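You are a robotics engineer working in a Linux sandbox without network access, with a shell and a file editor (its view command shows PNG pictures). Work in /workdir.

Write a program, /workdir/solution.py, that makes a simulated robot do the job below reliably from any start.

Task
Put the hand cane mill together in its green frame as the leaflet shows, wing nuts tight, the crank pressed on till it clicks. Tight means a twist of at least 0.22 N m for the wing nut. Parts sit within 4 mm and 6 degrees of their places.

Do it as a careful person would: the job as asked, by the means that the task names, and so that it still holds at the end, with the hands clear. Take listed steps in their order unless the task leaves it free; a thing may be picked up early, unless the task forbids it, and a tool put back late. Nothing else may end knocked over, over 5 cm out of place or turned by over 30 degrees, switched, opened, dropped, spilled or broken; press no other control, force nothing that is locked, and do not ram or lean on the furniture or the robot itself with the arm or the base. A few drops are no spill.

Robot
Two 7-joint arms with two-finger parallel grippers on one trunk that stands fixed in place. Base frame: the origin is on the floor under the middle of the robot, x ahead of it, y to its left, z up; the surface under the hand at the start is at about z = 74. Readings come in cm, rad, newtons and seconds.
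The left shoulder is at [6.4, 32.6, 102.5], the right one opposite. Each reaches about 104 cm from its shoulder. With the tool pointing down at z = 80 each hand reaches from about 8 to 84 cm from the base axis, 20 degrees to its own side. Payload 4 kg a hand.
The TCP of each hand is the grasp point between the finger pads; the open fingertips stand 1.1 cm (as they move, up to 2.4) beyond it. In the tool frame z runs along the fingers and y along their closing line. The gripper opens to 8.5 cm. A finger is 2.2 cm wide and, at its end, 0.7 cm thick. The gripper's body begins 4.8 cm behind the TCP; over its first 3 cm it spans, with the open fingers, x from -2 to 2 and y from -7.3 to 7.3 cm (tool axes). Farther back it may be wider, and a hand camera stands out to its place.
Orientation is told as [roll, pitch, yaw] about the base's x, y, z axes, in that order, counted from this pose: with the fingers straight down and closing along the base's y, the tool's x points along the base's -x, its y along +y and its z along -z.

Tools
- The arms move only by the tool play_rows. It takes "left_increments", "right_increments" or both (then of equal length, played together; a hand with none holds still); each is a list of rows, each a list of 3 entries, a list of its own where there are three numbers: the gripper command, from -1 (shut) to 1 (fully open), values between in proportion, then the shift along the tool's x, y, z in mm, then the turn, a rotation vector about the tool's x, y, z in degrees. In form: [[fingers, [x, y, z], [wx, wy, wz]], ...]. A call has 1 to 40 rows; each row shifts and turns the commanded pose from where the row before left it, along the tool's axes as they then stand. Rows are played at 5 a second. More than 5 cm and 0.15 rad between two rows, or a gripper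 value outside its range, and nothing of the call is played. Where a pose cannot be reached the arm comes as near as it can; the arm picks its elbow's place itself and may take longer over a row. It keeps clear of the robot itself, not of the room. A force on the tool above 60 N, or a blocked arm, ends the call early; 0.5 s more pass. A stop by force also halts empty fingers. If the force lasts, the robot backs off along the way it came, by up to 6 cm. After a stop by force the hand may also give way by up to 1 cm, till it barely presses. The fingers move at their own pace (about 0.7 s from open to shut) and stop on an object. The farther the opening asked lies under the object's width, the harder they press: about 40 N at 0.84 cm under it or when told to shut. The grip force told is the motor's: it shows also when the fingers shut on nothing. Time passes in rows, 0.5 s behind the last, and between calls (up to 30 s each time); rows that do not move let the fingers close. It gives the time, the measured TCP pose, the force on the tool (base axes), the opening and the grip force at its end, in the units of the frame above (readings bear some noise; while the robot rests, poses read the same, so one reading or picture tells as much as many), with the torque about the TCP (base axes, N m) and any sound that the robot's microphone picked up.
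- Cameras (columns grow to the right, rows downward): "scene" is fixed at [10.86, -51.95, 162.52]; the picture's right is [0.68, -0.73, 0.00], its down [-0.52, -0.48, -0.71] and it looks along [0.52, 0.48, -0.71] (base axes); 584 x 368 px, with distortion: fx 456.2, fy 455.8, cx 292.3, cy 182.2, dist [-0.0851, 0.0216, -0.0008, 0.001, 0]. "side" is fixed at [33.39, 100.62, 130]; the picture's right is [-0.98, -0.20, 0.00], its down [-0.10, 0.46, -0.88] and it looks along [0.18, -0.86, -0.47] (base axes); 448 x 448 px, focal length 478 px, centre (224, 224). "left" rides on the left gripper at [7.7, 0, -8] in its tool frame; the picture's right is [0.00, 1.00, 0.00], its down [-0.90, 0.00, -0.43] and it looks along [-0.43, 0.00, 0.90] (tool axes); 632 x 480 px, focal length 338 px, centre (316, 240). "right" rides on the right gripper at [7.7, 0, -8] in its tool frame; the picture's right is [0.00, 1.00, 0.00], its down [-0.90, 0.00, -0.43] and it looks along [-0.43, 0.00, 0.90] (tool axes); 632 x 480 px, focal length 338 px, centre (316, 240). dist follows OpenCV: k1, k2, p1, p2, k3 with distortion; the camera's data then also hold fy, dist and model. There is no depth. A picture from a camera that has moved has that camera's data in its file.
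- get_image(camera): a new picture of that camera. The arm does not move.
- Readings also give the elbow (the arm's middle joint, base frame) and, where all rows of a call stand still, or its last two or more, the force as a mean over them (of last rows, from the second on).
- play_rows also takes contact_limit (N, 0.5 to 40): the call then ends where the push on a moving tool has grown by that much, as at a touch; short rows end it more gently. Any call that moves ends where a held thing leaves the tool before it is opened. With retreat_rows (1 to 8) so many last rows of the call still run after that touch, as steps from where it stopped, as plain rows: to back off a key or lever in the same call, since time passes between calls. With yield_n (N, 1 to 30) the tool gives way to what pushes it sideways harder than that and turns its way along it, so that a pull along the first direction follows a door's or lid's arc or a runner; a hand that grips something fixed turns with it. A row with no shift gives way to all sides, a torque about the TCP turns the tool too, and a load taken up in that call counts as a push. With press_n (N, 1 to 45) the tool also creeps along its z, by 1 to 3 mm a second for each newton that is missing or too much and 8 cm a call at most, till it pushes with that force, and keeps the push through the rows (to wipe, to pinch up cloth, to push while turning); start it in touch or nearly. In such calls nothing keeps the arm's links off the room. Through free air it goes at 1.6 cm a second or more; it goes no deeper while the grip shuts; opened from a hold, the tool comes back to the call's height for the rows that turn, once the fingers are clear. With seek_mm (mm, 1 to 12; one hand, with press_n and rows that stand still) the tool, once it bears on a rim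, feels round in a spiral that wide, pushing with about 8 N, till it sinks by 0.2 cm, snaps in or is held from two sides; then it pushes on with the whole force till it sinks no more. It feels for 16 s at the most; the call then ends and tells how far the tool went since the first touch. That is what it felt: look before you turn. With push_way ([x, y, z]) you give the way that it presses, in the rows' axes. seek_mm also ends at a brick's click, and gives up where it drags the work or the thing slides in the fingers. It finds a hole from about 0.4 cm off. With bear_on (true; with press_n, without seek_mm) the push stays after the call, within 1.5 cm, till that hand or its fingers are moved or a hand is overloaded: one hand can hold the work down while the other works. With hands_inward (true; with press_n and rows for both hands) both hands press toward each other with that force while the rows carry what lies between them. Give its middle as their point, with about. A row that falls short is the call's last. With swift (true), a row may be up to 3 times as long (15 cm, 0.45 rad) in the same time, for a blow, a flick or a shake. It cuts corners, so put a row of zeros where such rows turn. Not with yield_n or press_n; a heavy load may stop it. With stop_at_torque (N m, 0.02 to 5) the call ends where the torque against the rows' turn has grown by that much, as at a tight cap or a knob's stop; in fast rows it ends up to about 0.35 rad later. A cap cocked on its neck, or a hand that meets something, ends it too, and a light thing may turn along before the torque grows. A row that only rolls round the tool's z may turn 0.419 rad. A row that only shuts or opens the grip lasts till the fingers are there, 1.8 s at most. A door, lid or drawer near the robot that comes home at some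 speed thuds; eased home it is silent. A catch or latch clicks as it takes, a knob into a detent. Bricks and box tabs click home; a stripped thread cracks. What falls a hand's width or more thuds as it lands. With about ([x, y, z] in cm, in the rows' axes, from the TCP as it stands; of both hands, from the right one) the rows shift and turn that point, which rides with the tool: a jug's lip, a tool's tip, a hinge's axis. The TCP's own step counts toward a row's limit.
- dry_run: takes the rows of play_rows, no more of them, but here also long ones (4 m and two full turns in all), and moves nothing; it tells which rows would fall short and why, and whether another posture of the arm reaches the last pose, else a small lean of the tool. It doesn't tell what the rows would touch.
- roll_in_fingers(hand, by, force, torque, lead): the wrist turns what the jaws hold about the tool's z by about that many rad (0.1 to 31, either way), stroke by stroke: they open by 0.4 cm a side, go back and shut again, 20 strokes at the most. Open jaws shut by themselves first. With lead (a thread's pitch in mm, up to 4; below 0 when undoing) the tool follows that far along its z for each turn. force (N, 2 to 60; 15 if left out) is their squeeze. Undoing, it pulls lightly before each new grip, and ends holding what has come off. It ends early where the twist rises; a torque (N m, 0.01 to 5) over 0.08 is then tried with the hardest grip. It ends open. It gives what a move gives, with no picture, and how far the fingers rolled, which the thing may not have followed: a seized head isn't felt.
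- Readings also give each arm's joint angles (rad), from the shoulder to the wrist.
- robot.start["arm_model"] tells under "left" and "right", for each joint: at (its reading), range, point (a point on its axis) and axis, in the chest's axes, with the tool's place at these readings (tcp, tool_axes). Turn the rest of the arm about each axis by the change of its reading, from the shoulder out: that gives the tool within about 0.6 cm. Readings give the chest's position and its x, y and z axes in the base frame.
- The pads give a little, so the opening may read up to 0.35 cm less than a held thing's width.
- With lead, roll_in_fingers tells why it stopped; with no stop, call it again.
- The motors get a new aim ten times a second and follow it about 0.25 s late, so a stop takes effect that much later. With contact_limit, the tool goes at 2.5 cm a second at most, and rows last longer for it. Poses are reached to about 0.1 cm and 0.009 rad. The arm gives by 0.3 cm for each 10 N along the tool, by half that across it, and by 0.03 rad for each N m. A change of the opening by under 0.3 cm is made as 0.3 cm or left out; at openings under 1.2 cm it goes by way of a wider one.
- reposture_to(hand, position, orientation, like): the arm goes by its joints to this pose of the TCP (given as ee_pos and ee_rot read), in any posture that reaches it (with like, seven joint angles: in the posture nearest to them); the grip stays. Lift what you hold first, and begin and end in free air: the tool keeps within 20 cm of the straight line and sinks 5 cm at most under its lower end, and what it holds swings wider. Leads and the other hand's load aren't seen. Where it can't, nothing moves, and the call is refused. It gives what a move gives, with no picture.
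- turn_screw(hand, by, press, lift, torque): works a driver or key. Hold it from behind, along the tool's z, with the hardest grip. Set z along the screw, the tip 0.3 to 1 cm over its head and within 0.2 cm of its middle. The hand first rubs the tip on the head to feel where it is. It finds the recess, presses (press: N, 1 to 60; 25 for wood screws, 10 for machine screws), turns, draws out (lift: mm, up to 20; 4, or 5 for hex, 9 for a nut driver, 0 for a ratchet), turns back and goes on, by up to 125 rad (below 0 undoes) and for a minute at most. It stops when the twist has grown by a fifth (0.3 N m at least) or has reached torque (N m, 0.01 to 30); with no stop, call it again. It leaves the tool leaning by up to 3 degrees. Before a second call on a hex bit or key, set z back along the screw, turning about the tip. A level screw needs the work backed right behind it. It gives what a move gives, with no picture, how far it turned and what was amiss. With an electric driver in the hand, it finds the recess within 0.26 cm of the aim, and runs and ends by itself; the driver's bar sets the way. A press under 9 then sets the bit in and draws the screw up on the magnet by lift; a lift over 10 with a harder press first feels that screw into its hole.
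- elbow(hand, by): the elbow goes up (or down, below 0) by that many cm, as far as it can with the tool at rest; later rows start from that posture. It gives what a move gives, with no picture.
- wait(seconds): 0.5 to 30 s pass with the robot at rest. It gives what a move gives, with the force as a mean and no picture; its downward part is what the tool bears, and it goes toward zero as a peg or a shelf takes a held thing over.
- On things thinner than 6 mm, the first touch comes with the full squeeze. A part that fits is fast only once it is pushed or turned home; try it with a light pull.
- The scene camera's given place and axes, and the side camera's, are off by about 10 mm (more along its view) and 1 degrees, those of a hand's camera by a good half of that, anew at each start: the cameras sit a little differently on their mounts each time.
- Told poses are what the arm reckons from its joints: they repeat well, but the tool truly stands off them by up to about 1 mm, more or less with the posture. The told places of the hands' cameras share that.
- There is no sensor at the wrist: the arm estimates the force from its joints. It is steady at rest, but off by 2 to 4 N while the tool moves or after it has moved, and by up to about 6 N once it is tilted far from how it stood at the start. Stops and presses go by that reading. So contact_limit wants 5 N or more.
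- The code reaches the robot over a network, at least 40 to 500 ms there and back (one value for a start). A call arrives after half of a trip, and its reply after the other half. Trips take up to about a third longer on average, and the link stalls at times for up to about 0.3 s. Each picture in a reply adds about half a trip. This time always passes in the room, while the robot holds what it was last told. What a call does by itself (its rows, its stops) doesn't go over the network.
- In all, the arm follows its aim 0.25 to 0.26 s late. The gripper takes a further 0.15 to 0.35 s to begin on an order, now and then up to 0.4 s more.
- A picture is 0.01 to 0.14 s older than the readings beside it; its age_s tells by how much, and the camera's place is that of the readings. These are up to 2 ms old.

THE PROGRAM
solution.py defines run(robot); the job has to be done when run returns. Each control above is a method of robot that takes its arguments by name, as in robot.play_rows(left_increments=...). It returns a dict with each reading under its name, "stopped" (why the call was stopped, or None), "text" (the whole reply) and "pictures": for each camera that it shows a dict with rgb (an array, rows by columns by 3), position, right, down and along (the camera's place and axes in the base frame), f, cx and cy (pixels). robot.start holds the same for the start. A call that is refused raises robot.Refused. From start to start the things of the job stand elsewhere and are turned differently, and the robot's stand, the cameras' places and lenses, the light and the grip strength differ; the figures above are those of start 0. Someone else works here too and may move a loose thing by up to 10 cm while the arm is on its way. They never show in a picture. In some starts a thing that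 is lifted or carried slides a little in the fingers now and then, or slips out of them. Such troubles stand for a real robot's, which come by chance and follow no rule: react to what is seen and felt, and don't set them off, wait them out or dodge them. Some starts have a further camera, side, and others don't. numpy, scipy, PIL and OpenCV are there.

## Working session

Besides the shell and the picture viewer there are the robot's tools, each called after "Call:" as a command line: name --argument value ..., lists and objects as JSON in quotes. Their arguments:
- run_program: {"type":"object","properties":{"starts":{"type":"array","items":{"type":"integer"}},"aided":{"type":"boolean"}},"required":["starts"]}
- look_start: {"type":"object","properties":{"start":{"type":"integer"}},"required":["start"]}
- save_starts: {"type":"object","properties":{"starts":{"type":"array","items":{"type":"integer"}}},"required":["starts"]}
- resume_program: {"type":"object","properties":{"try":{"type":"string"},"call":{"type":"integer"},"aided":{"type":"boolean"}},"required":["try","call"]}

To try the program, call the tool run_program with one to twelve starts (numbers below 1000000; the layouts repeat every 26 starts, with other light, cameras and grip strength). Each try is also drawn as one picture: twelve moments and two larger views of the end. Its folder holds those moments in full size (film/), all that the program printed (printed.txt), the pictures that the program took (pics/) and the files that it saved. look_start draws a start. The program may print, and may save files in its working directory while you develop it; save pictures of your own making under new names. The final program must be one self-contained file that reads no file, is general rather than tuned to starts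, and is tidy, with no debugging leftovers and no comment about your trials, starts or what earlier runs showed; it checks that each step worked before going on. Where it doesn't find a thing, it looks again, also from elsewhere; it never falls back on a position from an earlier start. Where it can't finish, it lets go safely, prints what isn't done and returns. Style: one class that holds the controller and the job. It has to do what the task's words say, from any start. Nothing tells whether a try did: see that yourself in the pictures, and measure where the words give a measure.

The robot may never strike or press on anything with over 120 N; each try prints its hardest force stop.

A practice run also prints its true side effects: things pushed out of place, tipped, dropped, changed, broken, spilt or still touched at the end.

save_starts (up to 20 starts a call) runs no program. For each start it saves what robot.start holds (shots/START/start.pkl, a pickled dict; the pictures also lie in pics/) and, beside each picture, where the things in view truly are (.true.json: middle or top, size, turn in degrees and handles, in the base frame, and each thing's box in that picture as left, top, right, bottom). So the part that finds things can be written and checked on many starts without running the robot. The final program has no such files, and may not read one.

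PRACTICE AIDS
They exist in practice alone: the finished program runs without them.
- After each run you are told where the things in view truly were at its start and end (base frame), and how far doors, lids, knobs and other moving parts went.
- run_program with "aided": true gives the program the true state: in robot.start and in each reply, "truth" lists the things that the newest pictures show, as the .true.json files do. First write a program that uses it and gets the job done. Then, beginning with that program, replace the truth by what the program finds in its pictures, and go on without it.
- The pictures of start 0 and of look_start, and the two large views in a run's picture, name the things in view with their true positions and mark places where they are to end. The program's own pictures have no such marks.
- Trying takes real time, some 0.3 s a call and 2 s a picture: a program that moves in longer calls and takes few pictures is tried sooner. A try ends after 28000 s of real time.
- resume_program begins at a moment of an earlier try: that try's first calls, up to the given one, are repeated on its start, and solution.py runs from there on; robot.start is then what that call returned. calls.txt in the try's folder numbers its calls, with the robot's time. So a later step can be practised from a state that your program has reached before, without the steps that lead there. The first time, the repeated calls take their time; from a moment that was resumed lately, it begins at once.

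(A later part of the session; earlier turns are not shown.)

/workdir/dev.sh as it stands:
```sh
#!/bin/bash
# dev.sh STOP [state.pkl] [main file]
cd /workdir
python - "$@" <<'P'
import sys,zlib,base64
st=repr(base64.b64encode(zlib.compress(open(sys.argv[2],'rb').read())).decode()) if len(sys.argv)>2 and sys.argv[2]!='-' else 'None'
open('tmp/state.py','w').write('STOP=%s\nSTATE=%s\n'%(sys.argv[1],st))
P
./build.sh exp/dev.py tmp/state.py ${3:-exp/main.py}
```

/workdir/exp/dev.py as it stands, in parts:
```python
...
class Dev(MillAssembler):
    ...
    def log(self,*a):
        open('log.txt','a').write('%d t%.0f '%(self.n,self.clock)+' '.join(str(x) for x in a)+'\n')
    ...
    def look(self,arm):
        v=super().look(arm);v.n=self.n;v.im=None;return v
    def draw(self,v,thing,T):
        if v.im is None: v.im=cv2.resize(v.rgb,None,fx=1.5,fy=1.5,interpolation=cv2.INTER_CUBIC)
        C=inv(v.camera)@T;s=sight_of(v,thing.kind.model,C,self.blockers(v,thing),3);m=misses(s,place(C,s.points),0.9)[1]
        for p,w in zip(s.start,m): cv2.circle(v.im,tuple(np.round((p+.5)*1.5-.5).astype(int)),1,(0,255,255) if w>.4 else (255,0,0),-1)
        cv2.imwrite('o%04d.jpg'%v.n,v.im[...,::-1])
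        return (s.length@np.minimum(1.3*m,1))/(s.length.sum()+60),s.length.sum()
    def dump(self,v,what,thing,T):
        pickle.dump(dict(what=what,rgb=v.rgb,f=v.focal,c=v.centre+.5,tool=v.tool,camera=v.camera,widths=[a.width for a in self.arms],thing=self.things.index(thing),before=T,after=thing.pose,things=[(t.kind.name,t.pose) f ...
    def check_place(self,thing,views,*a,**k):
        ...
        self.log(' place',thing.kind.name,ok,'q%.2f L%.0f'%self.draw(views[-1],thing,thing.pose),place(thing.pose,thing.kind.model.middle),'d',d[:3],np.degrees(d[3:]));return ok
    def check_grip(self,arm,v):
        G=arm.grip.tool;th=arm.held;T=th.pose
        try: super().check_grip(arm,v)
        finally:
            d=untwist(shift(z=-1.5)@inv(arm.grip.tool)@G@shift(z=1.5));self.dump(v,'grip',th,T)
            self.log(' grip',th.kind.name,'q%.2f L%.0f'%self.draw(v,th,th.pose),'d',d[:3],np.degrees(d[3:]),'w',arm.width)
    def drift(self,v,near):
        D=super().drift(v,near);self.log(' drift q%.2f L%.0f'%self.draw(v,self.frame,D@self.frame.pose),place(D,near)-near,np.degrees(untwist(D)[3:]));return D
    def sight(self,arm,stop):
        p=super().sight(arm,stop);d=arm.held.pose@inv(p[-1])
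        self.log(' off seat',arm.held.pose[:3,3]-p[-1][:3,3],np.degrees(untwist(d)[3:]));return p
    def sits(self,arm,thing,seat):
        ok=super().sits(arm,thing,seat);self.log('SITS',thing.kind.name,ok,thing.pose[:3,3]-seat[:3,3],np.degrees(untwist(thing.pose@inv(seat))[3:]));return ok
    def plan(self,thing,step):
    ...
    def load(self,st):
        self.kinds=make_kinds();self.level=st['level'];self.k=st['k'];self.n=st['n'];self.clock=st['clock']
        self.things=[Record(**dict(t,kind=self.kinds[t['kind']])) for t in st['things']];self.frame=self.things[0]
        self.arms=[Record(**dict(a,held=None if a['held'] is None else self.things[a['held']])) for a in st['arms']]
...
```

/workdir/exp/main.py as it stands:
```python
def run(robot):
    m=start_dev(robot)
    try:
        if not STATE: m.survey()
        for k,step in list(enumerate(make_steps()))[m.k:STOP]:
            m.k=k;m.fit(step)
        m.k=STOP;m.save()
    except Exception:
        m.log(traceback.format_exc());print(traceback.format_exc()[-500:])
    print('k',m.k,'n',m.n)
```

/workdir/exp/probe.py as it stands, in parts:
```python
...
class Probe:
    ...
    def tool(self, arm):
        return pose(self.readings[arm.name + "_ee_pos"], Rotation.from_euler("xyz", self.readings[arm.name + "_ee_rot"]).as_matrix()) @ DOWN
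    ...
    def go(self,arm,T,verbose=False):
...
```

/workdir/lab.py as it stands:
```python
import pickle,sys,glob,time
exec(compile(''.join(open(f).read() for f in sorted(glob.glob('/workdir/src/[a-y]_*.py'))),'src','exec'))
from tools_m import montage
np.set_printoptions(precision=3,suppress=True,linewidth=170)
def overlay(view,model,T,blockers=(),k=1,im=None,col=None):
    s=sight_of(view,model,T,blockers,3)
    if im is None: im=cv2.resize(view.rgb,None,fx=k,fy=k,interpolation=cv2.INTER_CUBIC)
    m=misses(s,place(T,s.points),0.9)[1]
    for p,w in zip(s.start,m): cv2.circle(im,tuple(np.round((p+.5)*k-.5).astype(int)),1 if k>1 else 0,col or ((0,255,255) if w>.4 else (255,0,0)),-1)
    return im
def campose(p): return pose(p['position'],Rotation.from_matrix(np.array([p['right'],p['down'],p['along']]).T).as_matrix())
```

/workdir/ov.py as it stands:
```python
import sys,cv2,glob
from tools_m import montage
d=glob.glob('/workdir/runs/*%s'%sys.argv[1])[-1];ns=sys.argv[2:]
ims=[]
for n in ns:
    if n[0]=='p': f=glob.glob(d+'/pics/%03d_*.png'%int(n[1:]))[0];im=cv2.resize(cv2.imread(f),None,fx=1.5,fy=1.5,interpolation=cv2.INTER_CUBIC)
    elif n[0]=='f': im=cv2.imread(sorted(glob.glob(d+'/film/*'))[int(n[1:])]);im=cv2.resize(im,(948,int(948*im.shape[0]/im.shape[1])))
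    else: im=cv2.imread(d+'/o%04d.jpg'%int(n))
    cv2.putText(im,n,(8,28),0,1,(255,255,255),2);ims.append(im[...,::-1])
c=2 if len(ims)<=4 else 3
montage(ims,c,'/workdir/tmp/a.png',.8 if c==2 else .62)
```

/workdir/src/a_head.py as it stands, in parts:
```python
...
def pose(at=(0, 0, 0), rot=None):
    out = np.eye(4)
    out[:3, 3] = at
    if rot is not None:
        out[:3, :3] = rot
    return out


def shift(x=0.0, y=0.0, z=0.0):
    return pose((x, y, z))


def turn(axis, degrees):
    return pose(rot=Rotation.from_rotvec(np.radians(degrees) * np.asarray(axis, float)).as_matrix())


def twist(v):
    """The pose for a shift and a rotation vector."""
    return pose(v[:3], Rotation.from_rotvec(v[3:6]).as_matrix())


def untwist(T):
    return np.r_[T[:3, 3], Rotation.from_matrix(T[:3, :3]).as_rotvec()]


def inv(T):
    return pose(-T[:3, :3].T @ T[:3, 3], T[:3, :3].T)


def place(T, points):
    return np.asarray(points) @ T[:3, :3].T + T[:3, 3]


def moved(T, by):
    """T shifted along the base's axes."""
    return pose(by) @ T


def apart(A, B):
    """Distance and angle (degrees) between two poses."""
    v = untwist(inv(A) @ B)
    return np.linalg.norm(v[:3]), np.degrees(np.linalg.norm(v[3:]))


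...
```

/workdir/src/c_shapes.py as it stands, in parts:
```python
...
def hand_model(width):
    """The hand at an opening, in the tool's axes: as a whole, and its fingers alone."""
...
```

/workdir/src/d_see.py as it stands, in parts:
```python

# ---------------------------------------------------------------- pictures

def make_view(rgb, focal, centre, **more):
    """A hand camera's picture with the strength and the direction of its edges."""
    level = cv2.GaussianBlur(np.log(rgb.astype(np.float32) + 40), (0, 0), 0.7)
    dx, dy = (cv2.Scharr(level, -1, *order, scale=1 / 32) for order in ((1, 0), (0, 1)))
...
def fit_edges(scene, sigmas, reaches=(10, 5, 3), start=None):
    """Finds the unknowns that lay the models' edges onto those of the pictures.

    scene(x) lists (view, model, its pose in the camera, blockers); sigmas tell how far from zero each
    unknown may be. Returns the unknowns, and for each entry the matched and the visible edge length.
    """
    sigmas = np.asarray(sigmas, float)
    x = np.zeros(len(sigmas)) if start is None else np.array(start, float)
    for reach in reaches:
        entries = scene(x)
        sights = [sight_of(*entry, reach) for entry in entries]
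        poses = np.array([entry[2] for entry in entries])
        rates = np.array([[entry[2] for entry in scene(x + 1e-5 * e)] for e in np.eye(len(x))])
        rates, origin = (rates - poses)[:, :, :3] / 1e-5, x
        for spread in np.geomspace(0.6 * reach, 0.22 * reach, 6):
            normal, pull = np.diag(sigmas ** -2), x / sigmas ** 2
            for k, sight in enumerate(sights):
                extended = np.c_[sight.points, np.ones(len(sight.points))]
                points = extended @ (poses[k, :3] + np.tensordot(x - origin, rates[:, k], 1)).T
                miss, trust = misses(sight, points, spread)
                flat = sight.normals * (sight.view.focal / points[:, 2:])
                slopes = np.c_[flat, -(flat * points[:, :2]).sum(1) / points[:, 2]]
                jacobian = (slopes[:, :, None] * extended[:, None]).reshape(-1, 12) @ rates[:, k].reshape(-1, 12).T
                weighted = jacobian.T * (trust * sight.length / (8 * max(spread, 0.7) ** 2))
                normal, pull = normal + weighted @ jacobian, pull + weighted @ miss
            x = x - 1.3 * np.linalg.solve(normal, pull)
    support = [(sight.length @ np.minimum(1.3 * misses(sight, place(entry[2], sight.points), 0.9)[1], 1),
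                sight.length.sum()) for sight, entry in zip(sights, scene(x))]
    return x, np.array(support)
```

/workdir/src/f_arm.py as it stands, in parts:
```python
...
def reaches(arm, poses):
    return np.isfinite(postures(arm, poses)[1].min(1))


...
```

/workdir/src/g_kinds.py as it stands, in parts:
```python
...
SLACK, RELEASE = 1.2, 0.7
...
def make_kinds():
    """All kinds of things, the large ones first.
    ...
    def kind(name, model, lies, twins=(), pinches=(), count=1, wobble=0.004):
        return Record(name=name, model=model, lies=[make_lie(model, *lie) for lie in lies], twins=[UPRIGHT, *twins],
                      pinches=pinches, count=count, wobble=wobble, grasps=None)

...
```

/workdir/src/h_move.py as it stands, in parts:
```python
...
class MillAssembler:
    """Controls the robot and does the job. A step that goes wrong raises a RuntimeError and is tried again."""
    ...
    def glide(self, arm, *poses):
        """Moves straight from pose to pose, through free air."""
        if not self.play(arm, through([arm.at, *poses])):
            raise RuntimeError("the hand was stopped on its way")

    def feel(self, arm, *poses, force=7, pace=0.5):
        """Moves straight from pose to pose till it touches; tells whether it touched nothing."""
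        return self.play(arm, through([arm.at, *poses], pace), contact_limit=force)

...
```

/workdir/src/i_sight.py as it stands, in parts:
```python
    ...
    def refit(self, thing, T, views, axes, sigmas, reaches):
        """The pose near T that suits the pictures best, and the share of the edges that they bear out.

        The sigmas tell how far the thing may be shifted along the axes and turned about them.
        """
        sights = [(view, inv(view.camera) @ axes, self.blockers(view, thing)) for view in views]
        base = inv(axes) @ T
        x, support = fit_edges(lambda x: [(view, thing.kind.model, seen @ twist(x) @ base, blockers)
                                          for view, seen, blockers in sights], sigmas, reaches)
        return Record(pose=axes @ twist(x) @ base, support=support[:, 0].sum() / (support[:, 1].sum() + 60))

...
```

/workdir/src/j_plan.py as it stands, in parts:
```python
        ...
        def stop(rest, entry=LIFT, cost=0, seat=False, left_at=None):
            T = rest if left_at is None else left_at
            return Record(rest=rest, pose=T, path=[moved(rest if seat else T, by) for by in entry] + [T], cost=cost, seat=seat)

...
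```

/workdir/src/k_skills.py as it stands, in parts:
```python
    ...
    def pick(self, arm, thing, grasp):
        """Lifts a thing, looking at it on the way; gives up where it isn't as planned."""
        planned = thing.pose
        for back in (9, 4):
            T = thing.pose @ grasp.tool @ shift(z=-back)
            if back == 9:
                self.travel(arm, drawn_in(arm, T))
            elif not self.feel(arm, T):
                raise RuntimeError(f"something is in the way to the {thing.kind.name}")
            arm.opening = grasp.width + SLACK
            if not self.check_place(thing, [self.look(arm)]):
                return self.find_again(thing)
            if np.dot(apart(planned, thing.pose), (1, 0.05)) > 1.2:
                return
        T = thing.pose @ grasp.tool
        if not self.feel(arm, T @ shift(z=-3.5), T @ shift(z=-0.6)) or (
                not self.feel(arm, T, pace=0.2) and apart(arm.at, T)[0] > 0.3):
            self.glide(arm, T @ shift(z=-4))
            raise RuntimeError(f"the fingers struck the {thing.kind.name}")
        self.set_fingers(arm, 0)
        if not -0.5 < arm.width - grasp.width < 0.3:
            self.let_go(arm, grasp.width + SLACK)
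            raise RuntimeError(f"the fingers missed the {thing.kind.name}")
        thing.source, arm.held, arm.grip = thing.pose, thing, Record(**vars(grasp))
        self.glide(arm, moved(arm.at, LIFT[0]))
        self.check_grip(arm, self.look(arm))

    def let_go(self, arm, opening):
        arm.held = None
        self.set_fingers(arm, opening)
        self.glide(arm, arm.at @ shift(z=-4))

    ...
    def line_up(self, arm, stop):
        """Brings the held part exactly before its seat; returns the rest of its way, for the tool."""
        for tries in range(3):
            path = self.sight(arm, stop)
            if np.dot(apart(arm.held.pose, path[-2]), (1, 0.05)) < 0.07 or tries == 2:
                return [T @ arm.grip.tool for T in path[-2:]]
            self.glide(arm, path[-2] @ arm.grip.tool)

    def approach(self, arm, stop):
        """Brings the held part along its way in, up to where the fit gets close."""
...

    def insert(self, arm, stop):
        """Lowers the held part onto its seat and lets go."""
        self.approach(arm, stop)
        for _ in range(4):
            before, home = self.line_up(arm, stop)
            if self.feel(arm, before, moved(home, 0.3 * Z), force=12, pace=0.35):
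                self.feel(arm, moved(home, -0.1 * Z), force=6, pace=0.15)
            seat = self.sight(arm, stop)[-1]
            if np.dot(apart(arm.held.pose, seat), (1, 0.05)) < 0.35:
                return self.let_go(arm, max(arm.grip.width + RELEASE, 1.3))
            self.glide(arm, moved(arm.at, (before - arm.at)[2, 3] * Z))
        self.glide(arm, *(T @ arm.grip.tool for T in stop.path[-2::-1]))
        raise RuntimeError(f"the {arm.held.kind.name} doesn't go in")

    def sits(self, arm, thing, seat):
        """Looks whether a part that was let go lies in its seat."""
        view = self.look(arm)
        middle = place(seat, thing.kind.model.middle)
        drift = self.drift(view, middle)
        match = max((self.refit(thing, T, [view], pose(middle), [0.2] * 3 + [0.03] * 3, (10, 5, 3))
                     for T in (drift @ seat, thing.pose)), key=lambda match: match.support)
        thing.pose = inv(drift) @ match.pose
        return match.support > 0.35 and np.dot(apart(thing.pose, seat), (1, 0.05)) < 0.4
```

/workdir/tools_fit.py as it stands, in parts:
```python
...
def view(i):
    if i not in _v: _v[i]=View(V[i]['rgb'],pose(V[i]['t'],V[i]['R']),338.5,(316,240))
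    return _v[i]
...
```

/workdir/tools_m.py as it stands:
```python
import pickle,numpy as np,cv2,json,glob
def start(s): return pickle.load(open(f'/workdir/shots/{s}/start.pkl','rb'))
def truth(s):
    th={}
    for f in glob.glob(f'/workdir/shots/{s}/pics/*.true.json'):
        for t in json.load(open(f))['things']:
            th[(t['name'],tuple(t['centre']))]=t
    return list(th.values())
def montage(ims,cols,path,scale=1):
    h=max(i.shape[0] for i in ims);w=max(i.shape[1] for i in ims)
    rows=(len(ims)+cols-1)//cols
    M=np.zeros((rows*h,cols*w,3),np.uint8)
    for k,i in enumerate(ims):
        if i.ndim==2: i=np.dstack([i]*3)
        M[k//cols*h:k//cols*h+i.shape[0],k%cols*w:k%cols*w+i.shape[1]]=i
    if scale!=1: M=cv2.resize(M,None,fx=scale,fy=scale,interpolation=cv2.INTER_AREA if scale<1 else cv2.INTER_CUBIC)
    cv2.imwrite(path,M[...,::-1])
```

View /workdir/tmp/a.png

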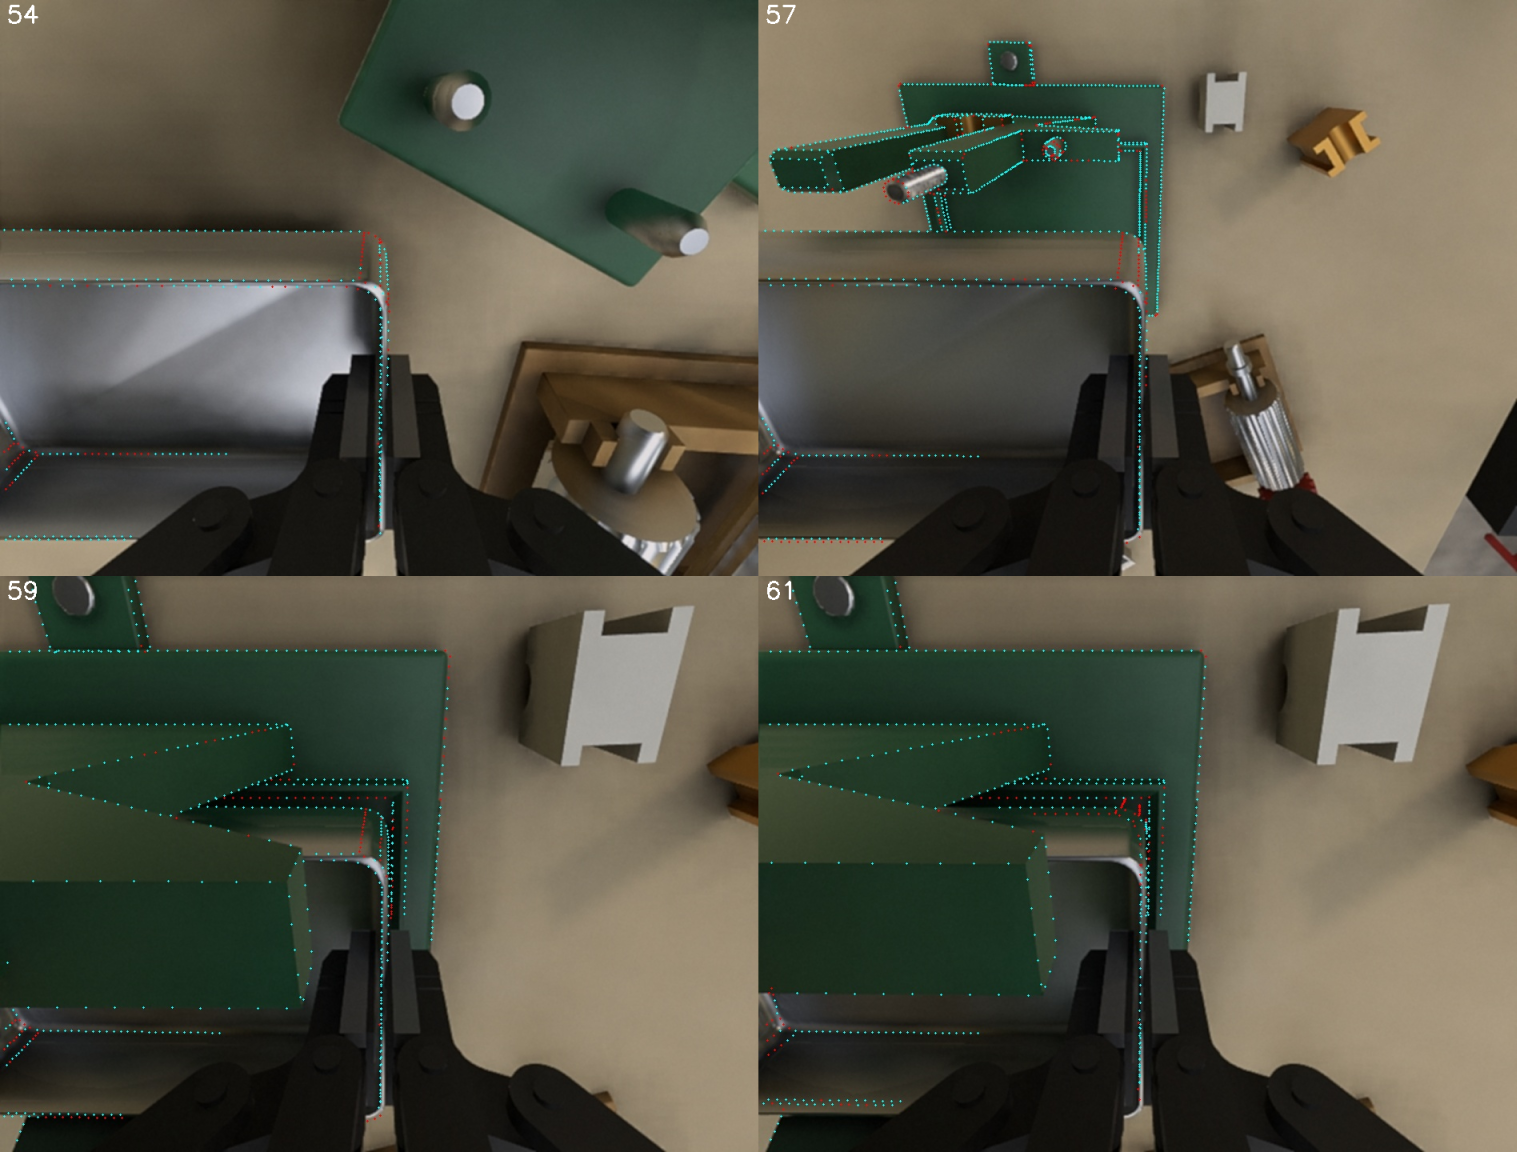

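```bash
cd /workdir; grep -v -e drift -e route runs/012_start4/log.txt | cut -c1-170 | sed -n '12,75p'; ls runs/012_start4 | head -80 | tr '\n' ' '
```

```text
51 t125   rows 4 {'contact_limit': 7} [66.75, 18.45, 77.4] F [2.7, 1.6, 1.5] w 1.28 
54 t128  grip juice pan q0.70 L2059 d [-0.07  0.09  0.1 ] [0.27 0.12 0.01] w 0.28
54 t128 STATE step 0
54 t128 PLAN juice pan left held w0.1 cost2.8 legs1 lean1@32 cam-87 -> lean0@141 cam-90 [62.84  0.05 74.9 ] cpu0.1
57 t133  grip juice pan q0.73 L2079 d [ 0.03  0.02 -0.06] [-0.4  -0.35 -0.34] w 0.28
57 t133  off seat [-0.03  0.05 17.02] [0.49 0.56 0.34]
58 t140   rows 33 {'contact_limit': 8} [56.55, -0.0, 79.39] F [1.7, 0.3, -0.7] w 0.28 
59 t140  grip juice pan q0.68 L1466 d [-0.04 -0.02  0.04] [ 0.15 -0.54  0.61] w 0.28
59 t140  off seat [ 0.1  -0.07  0.95] [ 0.48 -0.28 -0.82]
61 t142  grip juice pan q0.67 L1458 d [ 0.01  0.   -0.01] [-0.02  0.16 -0.07] w 0.28
61 t142  off seat [ 0.01 -0.1   1.04] [-0.34  0.01  0.11]
63 t143  grip juice pan q0.64 L1417 d [-0.01 -0.    0.04] [0.32 0.09 0.05] w 0.28
63 t143  off seat [0.04 0.14 0.93] [ 0.36 -0.3   0.05]
64 t145   rows 4 {'contact_limit': 12} [56.41, -0.03, 78.87] F [1.9, 0.2, -1.5] w 0.28 
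65 t146   rows 3 {'contact_limit': 6} [56.56, 0.02, 78.54] F [0.6, 1.3, -0.6] w 0.28 
66 t146  grip juice pan q0.61 L953 d [-0.58  0.02  0.64] [-0.55 -6.19  0.02] w 0.28
66 t146  off seat [ 0.05  0.81 -0.67] [ 6.31  0.26 -0.27]
68 t147  grip juice pan q0.61 L1429 d [ 0.2  -0.01 -0.19] [ 0.66  3.16 -0.51] w 0.28
68 t147  off seat [0.05 0.43 0.45] [ 3.1  -0.3   0.23]
70 t149  grip juice pan q0.62 L1316 d [ 0.32 -0.02 -0.49] [-0.23  2.67  0.49] w 0.28
70 t149  off seat [ 0.01 -0.43  1.48] [-2.8   0.34 -0.34]
72 t150  grip juice pan q0.65 L1405 d [ 0.03  0.01 -0.08] [-0.28  0.18 -0.05] w 0.28
72 t150  off seat [ 0.   -0.02  1.13] [ 0.07  0.02 -0.27]
73 t152   rows 4 {'contact_limit': 12} [56.5, 0.01, 78.76] F [1.4, -0.7, -1.7] w 0.28 
74 t153   rows 3 {'contact_limit': 6} [56.43, 0.05, 78.48] F [1.7, 1.3, 0.2] w 0.28 
75 t153  grip juice pan q0.62 L976 d [-0.04  0.07 -0.02] [1.18 0.35 1.52] w 0.28
75 t153  off seat [-0.06 -0.14  0.17] [-0.33 -1.31 -1.68]
78 t156 SITS juice pan True [-0.01 -0.06 -0.01] [ 1.9  -0.99 -1.78]
78 t156 STATE step 1
78 t156 PLAN pulp strainer left  w0.1 cost3.1 legs1 lean0@-164 cam27 -> lean0@-9 cam-90 [62.83  0.05 77.07] cpu0.2
81 t164  place pulp strainer True q0.90 L2041 [71.51 33.72 75.28] d [ 0.04  0.09 -0.08] [-0.67 -0.13  0.09]
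82 t167   rows 10 {'contact_limit': 7} [74.07, 28.34, 81.68] F [1.3, 0.1, 1.8] w 1.28 
83 t167  place pulp strainer True q0.91 L2404 [71.51 33.72 75.29] d [0.01 0.   0.01] [ 0.04 -0.25 -0.12]
84 t169   rows 7 {'contact_limit': 7} [74.2, 28.4, 78.32] F [1.4, 0.0, 0.6] w 1.28 
85 t171   rows 3 {'contact_limit': 7} [74.12, 28.35, 77.84] F [2.0, -0.8, 1.6] w 1.28 
88 t173  grip pulp strainer q0.88 L1826 d [-0.13 -0.03  0.22] [ 0.33 -0.76  0.24] w 0.2
88 t173 STATE step 1
88 t173 PLAN pulp strainer left held w0.1 cost2.8 legs1 lean1@48 cam27 -> lean1@-102 cam-90 [62.83  0.05 77.07] cpu0.0
91 t181  grip pulp strainer q0.88 L1835 d [ 0.01 -0.   -0.05] [-0.42  0.07 -0.05] w 0.2
91 t181  off seat [-9.   -0.03  9.98] [-0.04  0.23 -0.08]
92 t189   rows 33 {'contact_limit': 8} [56.81, 0.11, 82.45] F [0.2, -0.2, -1.0] w 0.2 
93 t189  grip pulp strainer q0.78 L1009 d [ 0.09  0.02 -0.17] [-0.48  0.18 -0.19] w 0.2
93 t189  off seat [-0.04  0.07  1.4 ] [-0.18  0.78  0.14]
95 t190  grip pulp strainer q0.76 L1009 d [ 0.07  0.01 -0.23] [-0.48  1.49 -0.29] w 0.2
95 t190  off seat [ 0.02 -0.12  1.74] [-1.59  0.17  0.34]
97 t191  grip pulp strainer q0.77 L1056 d [ 0.19  0.02 -0.14] [-0.35 -0.02 -0.58] w 0.2
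97 t191  off seat [-0.08 -0.14  1.39] [0.16 0.37 0.51]
98 t193   rows 5 {'contact_limit': 12} [56.95, 0.13, 81.59] F [-0.5, 0.3, 7.7] w 0.2 
99 t195   rows 8 {'contact_limit': 6} [56.93, 0.13, 81.54] F [1.4, -0.1, 0.9] w 0.2 stopped in row 5 (left hand): the force on the tool changed by as much as was asked; t
100 t195  grip pulp strainer q0.77 L1004 d [-0.16 -0.03  0.08] [ 0.6  -5.34  0.55] w 0.2
100 t195  off seat [0.18 0.13 0.95] [ 5.17 -1.   -0.41]
102 t196  grip pulp strainer q0.74 L1038 d [ 0.25  0.02 -0.09] [-0.44 -1.29 -0.66] w 0.2
102 t196  off seat [0.14 0.11 1.5 ] [ 6.56 -0.4   0.21]
104 t198  grip pulp strainer q0.80 L1305 d [-0. -0. -0.] [-0.11 -0.39  0.1 ] w 0.2
104 t198  off seat [-0.04  0.06  1.33] [0.27 0.39 0.08]
106 t199  grip pulp strainer q0.79 L1283 d [-0.09 -0.03  0.08] [-0.18 -0.97  0.39] w 0.2
106 t199  off seat [0.07 0.05 1.28] [ 1.29 -0.05 -0.33]
107 t201   rows 5 {'contact_limit': 12} [56.78, 0.32, 81.55] F [0.8, -2.1, 7.9] w 0.2 
108 t203   rows 7 {'contact_limit': 6} [56.74, 0.34, 81.42] F [2.3, -0.8, -0.1] w 0.2 stopped in row 5 (left hand): the force on the tool changed by as much as was asked;
109 t203  grip pulp strainer q0.64 L1236 d [ 0.    0.02 -0.04] [0.92 0.87 0.46] w 0.2
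109 t203  off seat [-0.06 -0.25  0.92] [-1.04 -0.85 -0.74]
111 t204  grip pulp strainer q0.66 L1259 d [-0.06 -0.02 -0.31] [-0.32  2.98  0.8 ] w 0.2
111 t204  off seat [-0.09 -0.26  1.8 ] [-4.03 -0.58 -1.6 ]
113 t205  grip pulp strainer q0.64 L1055 d [ 0.09  0.03 -0.01] [ 0.77  2.44 -0.47] w 0.2
calls.txt film film.png log.txt o0047.jpg o0049.jpg o0054.jpg o0057.jpg o0059.jpg o0061.jpg o0063.jpg o0066.jpg o0068.jpg o0070.jpg o0072.jpg o0075.jpg o0078.jpg o0081.jpg o0083.jpg o0088.jpg o0091.jpg o0093.jpg o0095.jpg o0097.jpg o0100.jpg o0102.jpg o0104.jpg o0106.jpg o0109.jpg o0111.jpg o0113.jpg o0115.jpg o0118.jpg o0120.jpg o0122.jpg o0124.jpg o0127.jpg o0130.jpg pics printed.txt s0042.pkl s0054.pkl s0078.pkl s0088.pkl s0130.pkl solution.py v0047_place.pkl v0049_place.pkl v0054_grip.pkl v0057_grip.pkl v0059_grip.pkl v0061_grip.pkl v0063_grip.pkl v0066_grip.pkl v0068_grip.pkl v0070_grip.pkl v0072_grip.pkl v0075_grip.pkl v0081_place.pkl v0083_place.pkl v0088_grip.pkl v0091_grip.pkl v0093_grip.pkl v0095_grip.pkl v0097_grip.pkl v0100_grip.pkl v0102_grip.pkl v0104_grip.pkl v0106_grip.pkl v0109_grip.pkl v0111_grip.pkl v0113_grip.pkl v0115_grip.pkl v0118_grip.pkl v0120_grip.pkl v0122_grip.pkl v0124_grip.pkl v0127_grip.pkl v0130_grip.pkl 
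```

```bash
cd /workdir; python ov.py 012_start4 78 p93 97 p100; cat runs/012_start4/printed.txt | tail -30 | cut -c1-250
```

```text
trying again: the pulp strainer doesn't go in
.py", line 829, in routes
    if not reaches(arm, path[1:]).all() or not all(clear(T) for T in path[::4] + path):
           ~~~~~~~^^^^^^^^^^^^^^^
  File "solution.py", line 565, in reaches
    return np.isfinite(postures(arm, poses)[1].min(1))
                       ~~~~~~~~^^^^^^^^^^^^
  File "solution.py", line 533, in postures
    reach = poses[..., :3, 3] - arm.hand * poses[..., :3, 2] - arm.shoulder
            ~~~~~^^^^^^^^^^^^
IndexError: index 3 is out of bounds for axis 1 with size 1

k 1 n 130Traceback (most recent call last):
  File "/workdir/ov.py", line 6, in <module>
    if n[0]=='p': f=glob.glob(d+'/pics/%03d_*.png'%int(n[1:]))[0];im=cv2.resize(cv2.imread(f),None,fx=1.5,fy=1.5,interpolation=cv2.INTER_CUBIC)
                    ~~~~~~~~~~~~~~~~~~~~~~~~~~~~~~~~~~~~~~~~~~^^^
IndexError: list index out of range
```

View /workdir/tmp/a.png

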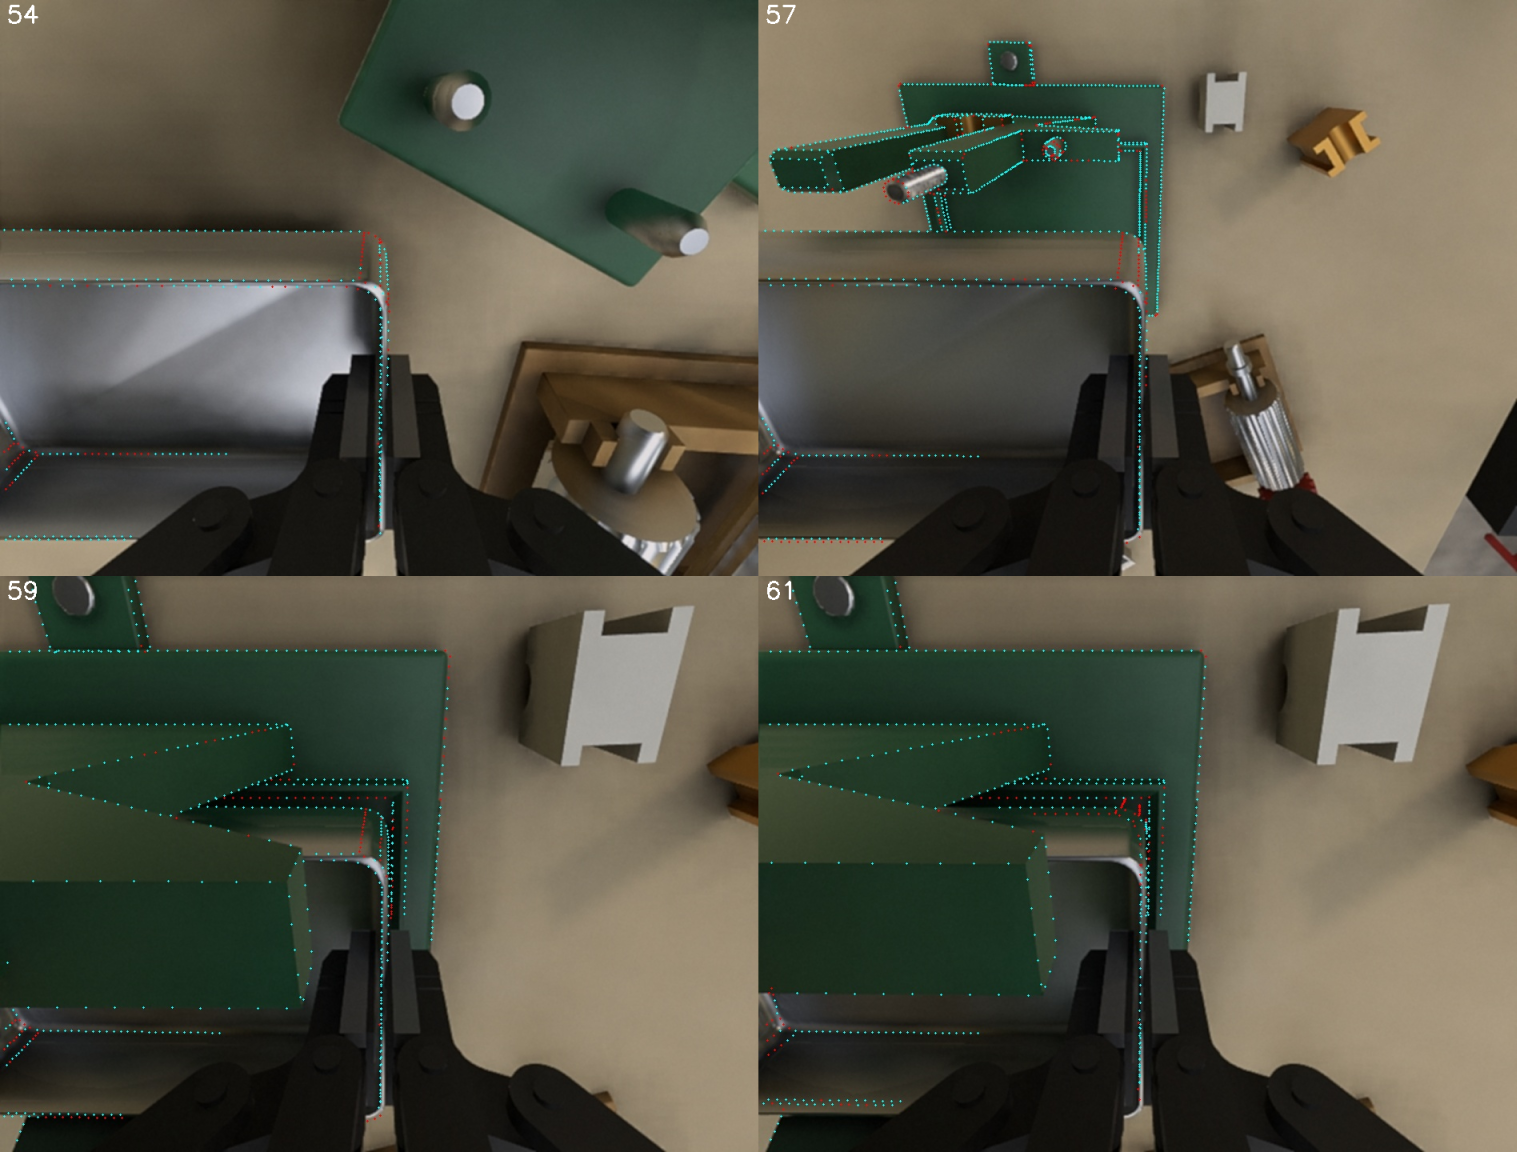

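```bash
cd /workdir; ls runs/012_start4/pics | head -8; ls runs/012_start4/pics | wc -l
cat > ov.py <<'E'
import sys,cv2,glob,pickle
from tools_m import montage
d=sorted(glob.glob('/workdir/runs/*%s'%sys.argv[1]))[-1];ns=sys.argv[2:]
ims=[]
for n in ns:
    if n[0]=='p': im=cv2.resize(pickle.load(open(glob.glob(d+'/v%04d*.pkl'%int(n[1:]))[0],'rb'))['rgb'][...,::-1],None,fx=1.5,fy=1.5,interpolation=cv2.INTER_CUBIC)
    elif n[0]=='f': im=cv2.imread(sorted(glob.glob(d+'/film/*'))[int(n[1:])]);im=cv2.resize(im,(948,int(948*im.shape[0]/im.shape[1])))
    else: im=cv2.imread(d+'/o%04d.jpg'%int(n))
    cv2.putText(im,n,(8,28),0,1,(255,255,255),2);ims.append(im[...,::-1])
c=1 if len(ims)==1 else 2 if len(ims)<=4 else 3
montage(ims,c,'/workdir/tmp/a.png',{1:1,2:.7,3:.55}[c])
E
python ov.py 012_start4 78 p93 97 p100
```

```text
000_left.json
000_left.png
000_right.json
000_right.png
000_scene.json
000_scene.png
000_side.json
000_side.png
104
```

View /workdir/tmp/a.png

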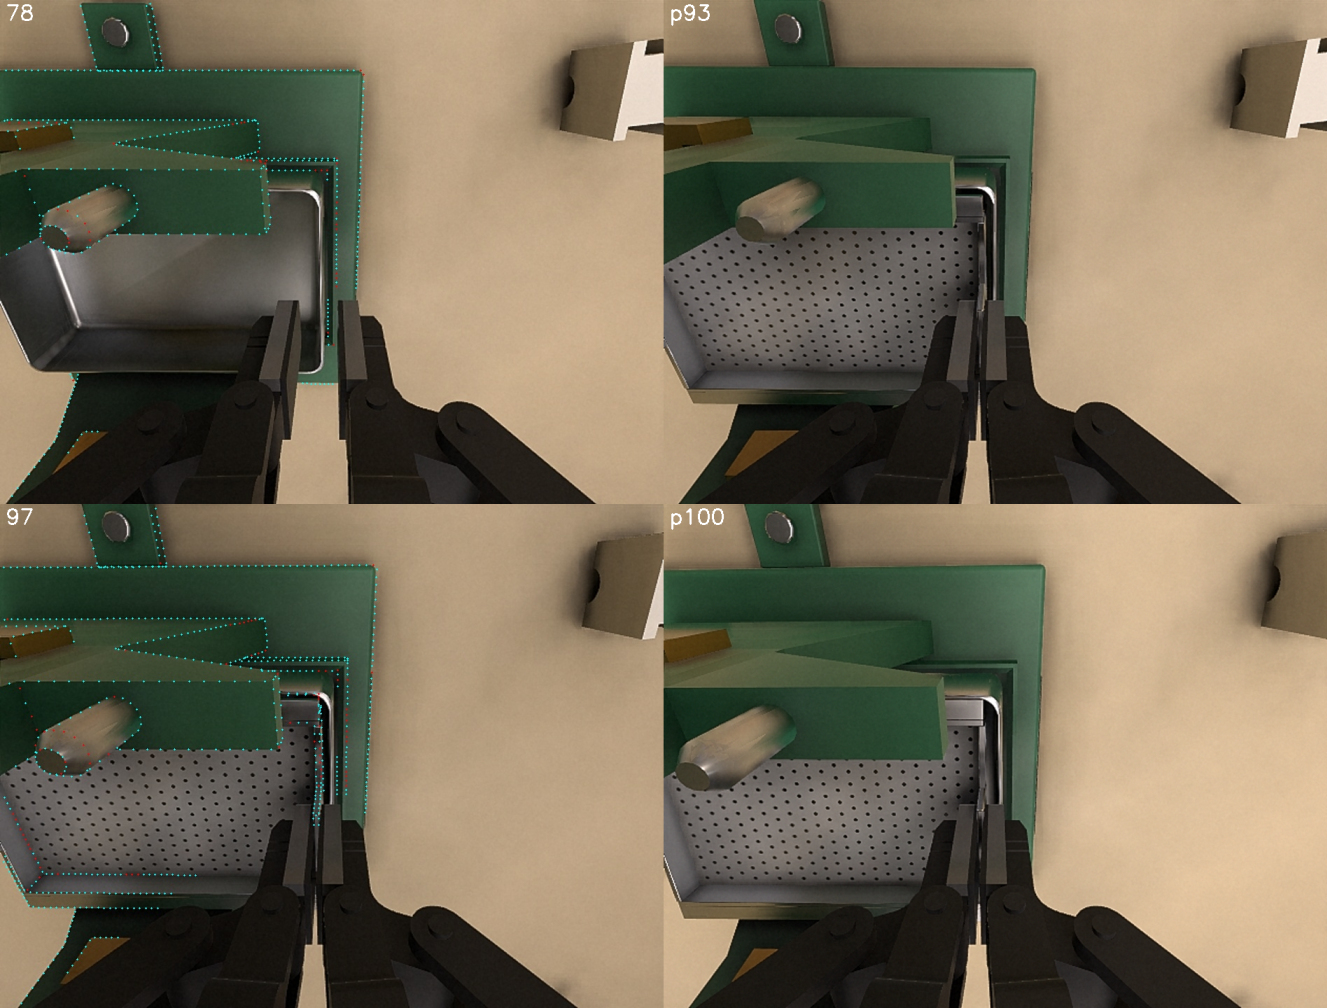

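```bash
cd /workdir; python - <<'E'
import re
s=open('src/d_see.py').read()
s=s.replace("""                flat = sight.normals * (sight.view.focal / points[:, 2:])
""","""                scale = sight.view.focal / points[:, 2]
                flat = sight.normals * scale[:, None]
""").replace("""                weighted = jacobian.T * (trust * sight.length / (8 * max(spread, 0.7) ** 2))
""","""                variance = 0.25 * max(spread, 0.7) ** 2 + (MODEL_ERROR * scale) ** 2
                weighted = jacobian.T * (trust * sight.length / (EDGE_RUN * scale * variance))
""").replace("""# ---------------------------------------------------------------- pictures
""","""# ---------------------------------------------------------------- pictures

MODEL_ERROR, EDGE_RUN = 0.03, 2.5   # how far a model's edge may be off, and how much of it counts as one measurement

""")
open('src/d_see.py','w').write(s)
s=open('src/i_sight.py').read()
s=s.replace("""        return Record(pose=axes @ twist(x) @ base, support=support[:, 0].sum() / (support[:, 1].sum() + 60))""",
"""        matched, length = support.sum(0)
        return Record(pose=axes @ twist(x) @ base, matched=matched, support=matched / (length + 60))""")
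open('src/i_sight.py','w').write(s)
E
cat >> lab.py <<'E'
_K=None
def load_dump(f):
    global _K
    _K=_K or make_kinds();d=pickle.load(open(f,'rb'))
    m=MillAssembler.__new__(MillAssembler);m.kinds=_K;m.level=74.
    m.things=[Record(kind=_K[n],pose=T) for n,T in d['things']];m.frame=m.things[0]
    w=d.get('width',min(d['widths']))
    v=make_view(d['rgb'],d['f'],d['c'],tool=d['tool'],camera=d['camera'],fingers=hand_model(round(max(w,0),1)).fingers)
    return m,v,m.things[d['thing']],d
E
cat > tmp/g1.py <<'E'
from lab import *
for run in ('012_start0','012_start2','012_start4'):
    fs=sorted(glob.glob('runs/%s/v*.pkl'%run));G=None;n=0
    for f in fs:
        m,v,th,d=load_dump(f)
        if d['what']=='place':
            G=None;n=0;continue
        n+=1
        if n>7: continue
        axes=v.tool@shift(z=1.5)
        first=G is None
        if first: G=inv(d['before'])@v.tool
        T=v.tool@inv(G);th.pose=T
        def dd(r):
            x=untwist(inv(axes)@r.pose@inv(T)@axes);return 'q%.2f M%4.0f %s %s'%(r.support,r.matched,x[:3].round(2),np.degrees(x[3:]).round(1))
        a=m.refit(th,T,[v],axes,[.06,.06,.06,.008,.008,.008] if first else [.02,.02,.02,.003,.003,.003],(8,5,3) if first else (4,3))
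        b=m.refit(th,T,[v],axes,[.4,.06,.4,.02,.15,.03],(12,6,3))
        print(run[4:],f[-13:-9],th.kind.name[:5],dd(a),'|',dd(b))
        if first: G=inv(a.pose)@v.tool
E
python -c "exec(open('tmp/g1.py').read())"
```

```text
start0 0054 juice q0.63 M1490 [-0.11  0.08 -0.01] [-0.3 -0.1 -0.1] | q0.70 M1667 [-0.19  0.08  0.14] [0.  0.4 0.1]
start0 0057 juice q0.71 M1703 [-0.01  0.01 -0.  ] [-0.  -0.  -0.1] | q0.71 M1696 [-0.04  0.02  0.06] [-0.1 -0.3 -0.1]
start0 0059 juice q0.67 M1126 [-0.    0.01 -0.  ] [ 0. -0.  0.] | q0.70 M1199 [-0.05  0.02  0.1 ] [-0.2 -1.3  0.3]
start0 0061 juice q0.65 M1096 [-0.    0.01 -0.  ] [ 0. -0.  0.] | q0.68 M1144 [-0.05  0.03  0.09] [-0.2 -1.   0.1]
start0 0063 juice q0.70 M1655 [-0.01  0.02 -0.01] [ 0.1 -0.1 -0. ] | q0.68 M1583 [-0.06  0.03  0.11] [-0.1 -0.9  0. ]
start0 0066 juice q0.62 M1475 [-0.01  0.02  0.01] [-0.1  0.  -0.1] | q0.72 M1710 [-0.02  0.03  0.08] [ 0.  -1.8 -0. ]
start0 0068 juice q0.62 M1486 [-0.01  0.02  0.  ] [-0.1  0.  -0.1] | q0.73 M1697 [-0.02  0.03  0.06] [-0.1 -2.1  0. ]
start2 0054 juice q0.64 M1511 [-0.01  0.09  0.02] [-0.4 -0.1 -0.3] | q0.66 M1615 [-0.01  0.09 -0.02] [-0.9 -0.2 -0.4]
start2 0057 juice q0.63 M1505 [ 0.    0.   -0.01] [ 0.1 -0.1  0. ] | q0.67 M1573 [-0.    0.03  0.01] [-0.5 -0.5 -0.2]
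start2 0059 juice q0.60 M 980 [-0.    0.01 -0.  ] [ 0. -0. -0.] | q0.63 M1026 [-0.02  0.03  0.02] [-0.5 -0.6 -0.1]
start2 0061 juice q0.56 M 888 [-0.01  0.01 -0.  ] [ 0.  -0.  -0.1] | q0.58 M 960 [-0.04  0.03  0.04] [-0.5 -0.8 -0. ]
start2 0063 juice q0.57 M 911 [-0.01  0.01 -0.  ] [ 0.  -0.  -0.1] | q0.59 M 981 [-0.02  0.04  0.03] [-0.5 -0.7 -0.1]
start2 0066 juice q0.44 M 685 [-0.01  0.01 -0.01] [ 0.1 -0.  -0.1] | q0.54 M 812 [-0.    0.05 -0.03] [ 0.5 -0.8 -0.3]
start2 0068 juice q0.54 M 849 [-0.01  0.   -0.01] [ 0.2 -0.1 -0. ] | q0.58 M 883 [-0.03  0.03  0.06] [-0.2 -1.1 -0.1]
start4 0054 juice q0.69 M1484 [-0.04  0.06  0.01] [-0.2  0.1 -0.1] | q0.68 M1451 [-0.06  0.06  0.05] [-0.   0.1 -0. ]
start4 0057 juice q0.68 M1452 [-0.  0. -0.] [ 0.  -0.1  0. ] | q0.73 M1554 [ 0.02  0.04 -0.03] [-0.5 -0.6 -0.4]
start4 0059 juice q0.60 M 940 [-0.  0. -0.] [ 0. -0.  0.] | q0.66 M1014 [-0.01  0.   -0.  ] [-0.3 -1.4  0.2]
start4 0061 juice q0.59 M 907 [-0.  0. -0.] [ 0. -0.  0.] | q0.66 M1014 [-0.01  0.01 -0.  ] [-0.3 -1.3  0.2]
start4 0063 juice q0.58 M 879 [-0.  0. -0.] [ 0. -0.  0.] | q0.64 M 926 [-0.02  0.01  0.02] [-0.1 -1.3  0.3]
start4 0066 juice q0.58 M 661 [ 0.  0. -0.] [ 0. -0. -0.] | q0.72 M 759 [ 0.03 -0.   -0.03] [0.9 0.2 1.1]
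start4 0068 juice q0.61 M 948 [ 0. -0. -0.] [ 0.  -0.   0.1] | q0.67 M 983 [-0.01  0.01 -0.01] [-0.2 -1.1  0.3]
start4 0088 pulp  q0.86 M1636 [-0.05 -0.01  0.01] [-0.3  0.1 -0. ] | q0.87 M1650 [-0.1  -0.03  0.15] [ 0.1 -0.5  0.1]
start4 0091 pulp  q0.85 M1611 [-0. -0.  0.] [-0.1  0.   0. ] | q0.87 M1657 [-0.05 -0.02  0.11] [-0.  -0.6  0.2]
start4 0093 pulp  q0.76 M 811 [0. 0. 0.] [-0. -0. -0.] | q0.79 M 848 [0.01 0.01 0.01] [-0.2 -0.6  0.1]
start4 0095 pulp  q0.75 M 801 [ 0. -0.  0.] [-0.  0.  0.] | q0.77 M 825 [ 0.02 -0.   -0.02] [-0.4 -0.6  0.1]
start4 0097 pulp  q0.76 M 850 [ 0. -0.  0.] [-0.1  0.   0. ] | q0.78 M 878 [ 0.06  0.01 -0.15] [-0.4  1.  -0.2]
start4 0100 pulp  q0.54 M 600 [ 0. -0.  0.] [0. 0. 0.] | q0.78 M 843 [ 0.04 -0.01 -0.1 ] [-0.  -4.9  0. ]
start4 0102 pulp  q0.55 M 601 [-0.  0.  0.] [-0. -0. -0.] | q0.78 M 814 [ 0.07 -0.01 -0.12] [-0.1 -5.4  0.1]
```

```bash
cd /workdir; python - <<'E'
s=open('src/i_sight.py').read()
a=s.index("    def check_grip(");b=s.index("    def drift(")
s=s[:a]+'''    def confirm(self, thing, T, view, axes, doubt, sigmas, guesses):
        """A thing's pose in a picture: close to T, unless a looser fit or one from the guesses is clearly better."""
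        steady = self.refit(thing, T, [view], axes, doubt * np.repeat((1, 0.13), 3), (8, 5, 3) if doubt > 0.03 else (4, 3))
        best = steady
        for guess in [T, *guesses]:
            match = self.refit(thing, guess, [view], axes, sigmas, (14, 7, 4, 3))
            if match.support > max(steady.support + 0.1, best.support) and match.matched > 1.1 * steady.matched:
                best = match
            if guess is T and best.support > 0.55:
                break
        return best

    def check_grip(self, arm, view):
        """Measures how the held thing sits in the fingers."""
        thing, axes = arm.held, view.tool @ shift(z=1.5)
        guesses = [axes @ shift(x, 0, z) @ turn(Y, angle) @ inv(axes) @ thing.pose
                   for x, z, angle in itertools.product((0, -0.6, 0.6), (0, 0.7), (0, -12, 12))]
        match = self.confirm(thing, thing.pose, view, axes, arm.grip.doubt, [0.4, 0.06, 0.4, 0.02, 0.15, 0.03], guesses)
        if match.support < 0.3:
            raise RuntimeError(f"the {thing.kind.name} isn't seen in the fingers")
        thing.pose, arm.grip.tool, arm.grip.doubt = match.pose, inv(match.pose) @ view.tool, 0.015

'''+s[b:]
open('src/i_sight.py','w').write(s)

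s=open('src/h_move.py').read()
s=s.replace("not reaches(arm, path[1:]).all()","not reaches(arm, path[len(path) > 1:]).all()")
open('src/h_move.py','w').write(s)

s=open('src/k_skills.py').read()
s=s.replace("Record(**vars(grasp))","Record(**vars(grasp), doubt=0.06)")
a=s.index("    def insert(")
s=s[:a]+'''    def insert(self, arm, stop):
        """Lowers the held part onto its seat and lets go."""
        self.approach(arm, stop)
        for _ in range(4):
            before, home = self.line_up(arm, stop)
            self.feel(arm, before, moved(home, -0.1 * Z), force=8, pace=0.3)
            seat = self.sight(arm, stop)[-1]
            if np.dot(apart(arm.held.pose, seat), (1, 0.05)) < 0.35:
                return self.let_go(arm, max(arm.grip.width + RELEASE, 1.3))
            self.glide(arm, moved(arm.at, (before - arm.at)[2, 3] * Z))
        self.glide(arm, *(T @ arm.grip.tool for T in stop.path[-2::-1]))
        raise RuntimeError(f"the {arm.held.kind.name} doesn't go in")

    def sits(self, arm, thing, seat):
        """Looks whether a part that was let go lies in its seat."""
        view = self.look(arm)
        middle = place(seat, thing.kind.model.middle)
        drift = self.drift(view, middle)
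        match = self.confirm(thing, drift @ seat, view, pose(middle), 0.05, [0.4] * 3 + [0.06] * 3,
                             [drift @ moved(seat, up * Z) for up in (0.5, 1, 1.7, 2.5)])
        thing.pose = inv(drift) @ match.pose
        return match.support > 0.3 and np.dot(apart(thing.pose, seat), (1, 0.05)) < 0.4
'''
open('src/k_skills.py','w').write(s)
s=open('exp/dev.py').read()
s=s.replace("widths=[a.width for a in self.arms],","widths=[a.width for a in self.arms],width=v.width,")
s=s.replace("v.n=self.n;v.im=None;return v","v.n=self.n;v.im=None;v.width=arm.width;self.view=v;return v")
s=s.replace("ok=super().sits(arm,thing,seat);self.log('SITS',thing.kind.name,ok,","ok=super().sits(arm,thing,seat);self.dump(self.view,'sits',thing,seat);self.log('SITS',thing.kind.name,ok,'q%.2f L%.0f'%self.draw(self.view,thing,self.D@thing.pose),")
s=s.replace("D=super().drift(v,near);","D=self.D=super().drift(v,near);")
open('exp/dev.py','w').write(s)
E
./dev.sh 10
```

```text
1338 solution.py
```

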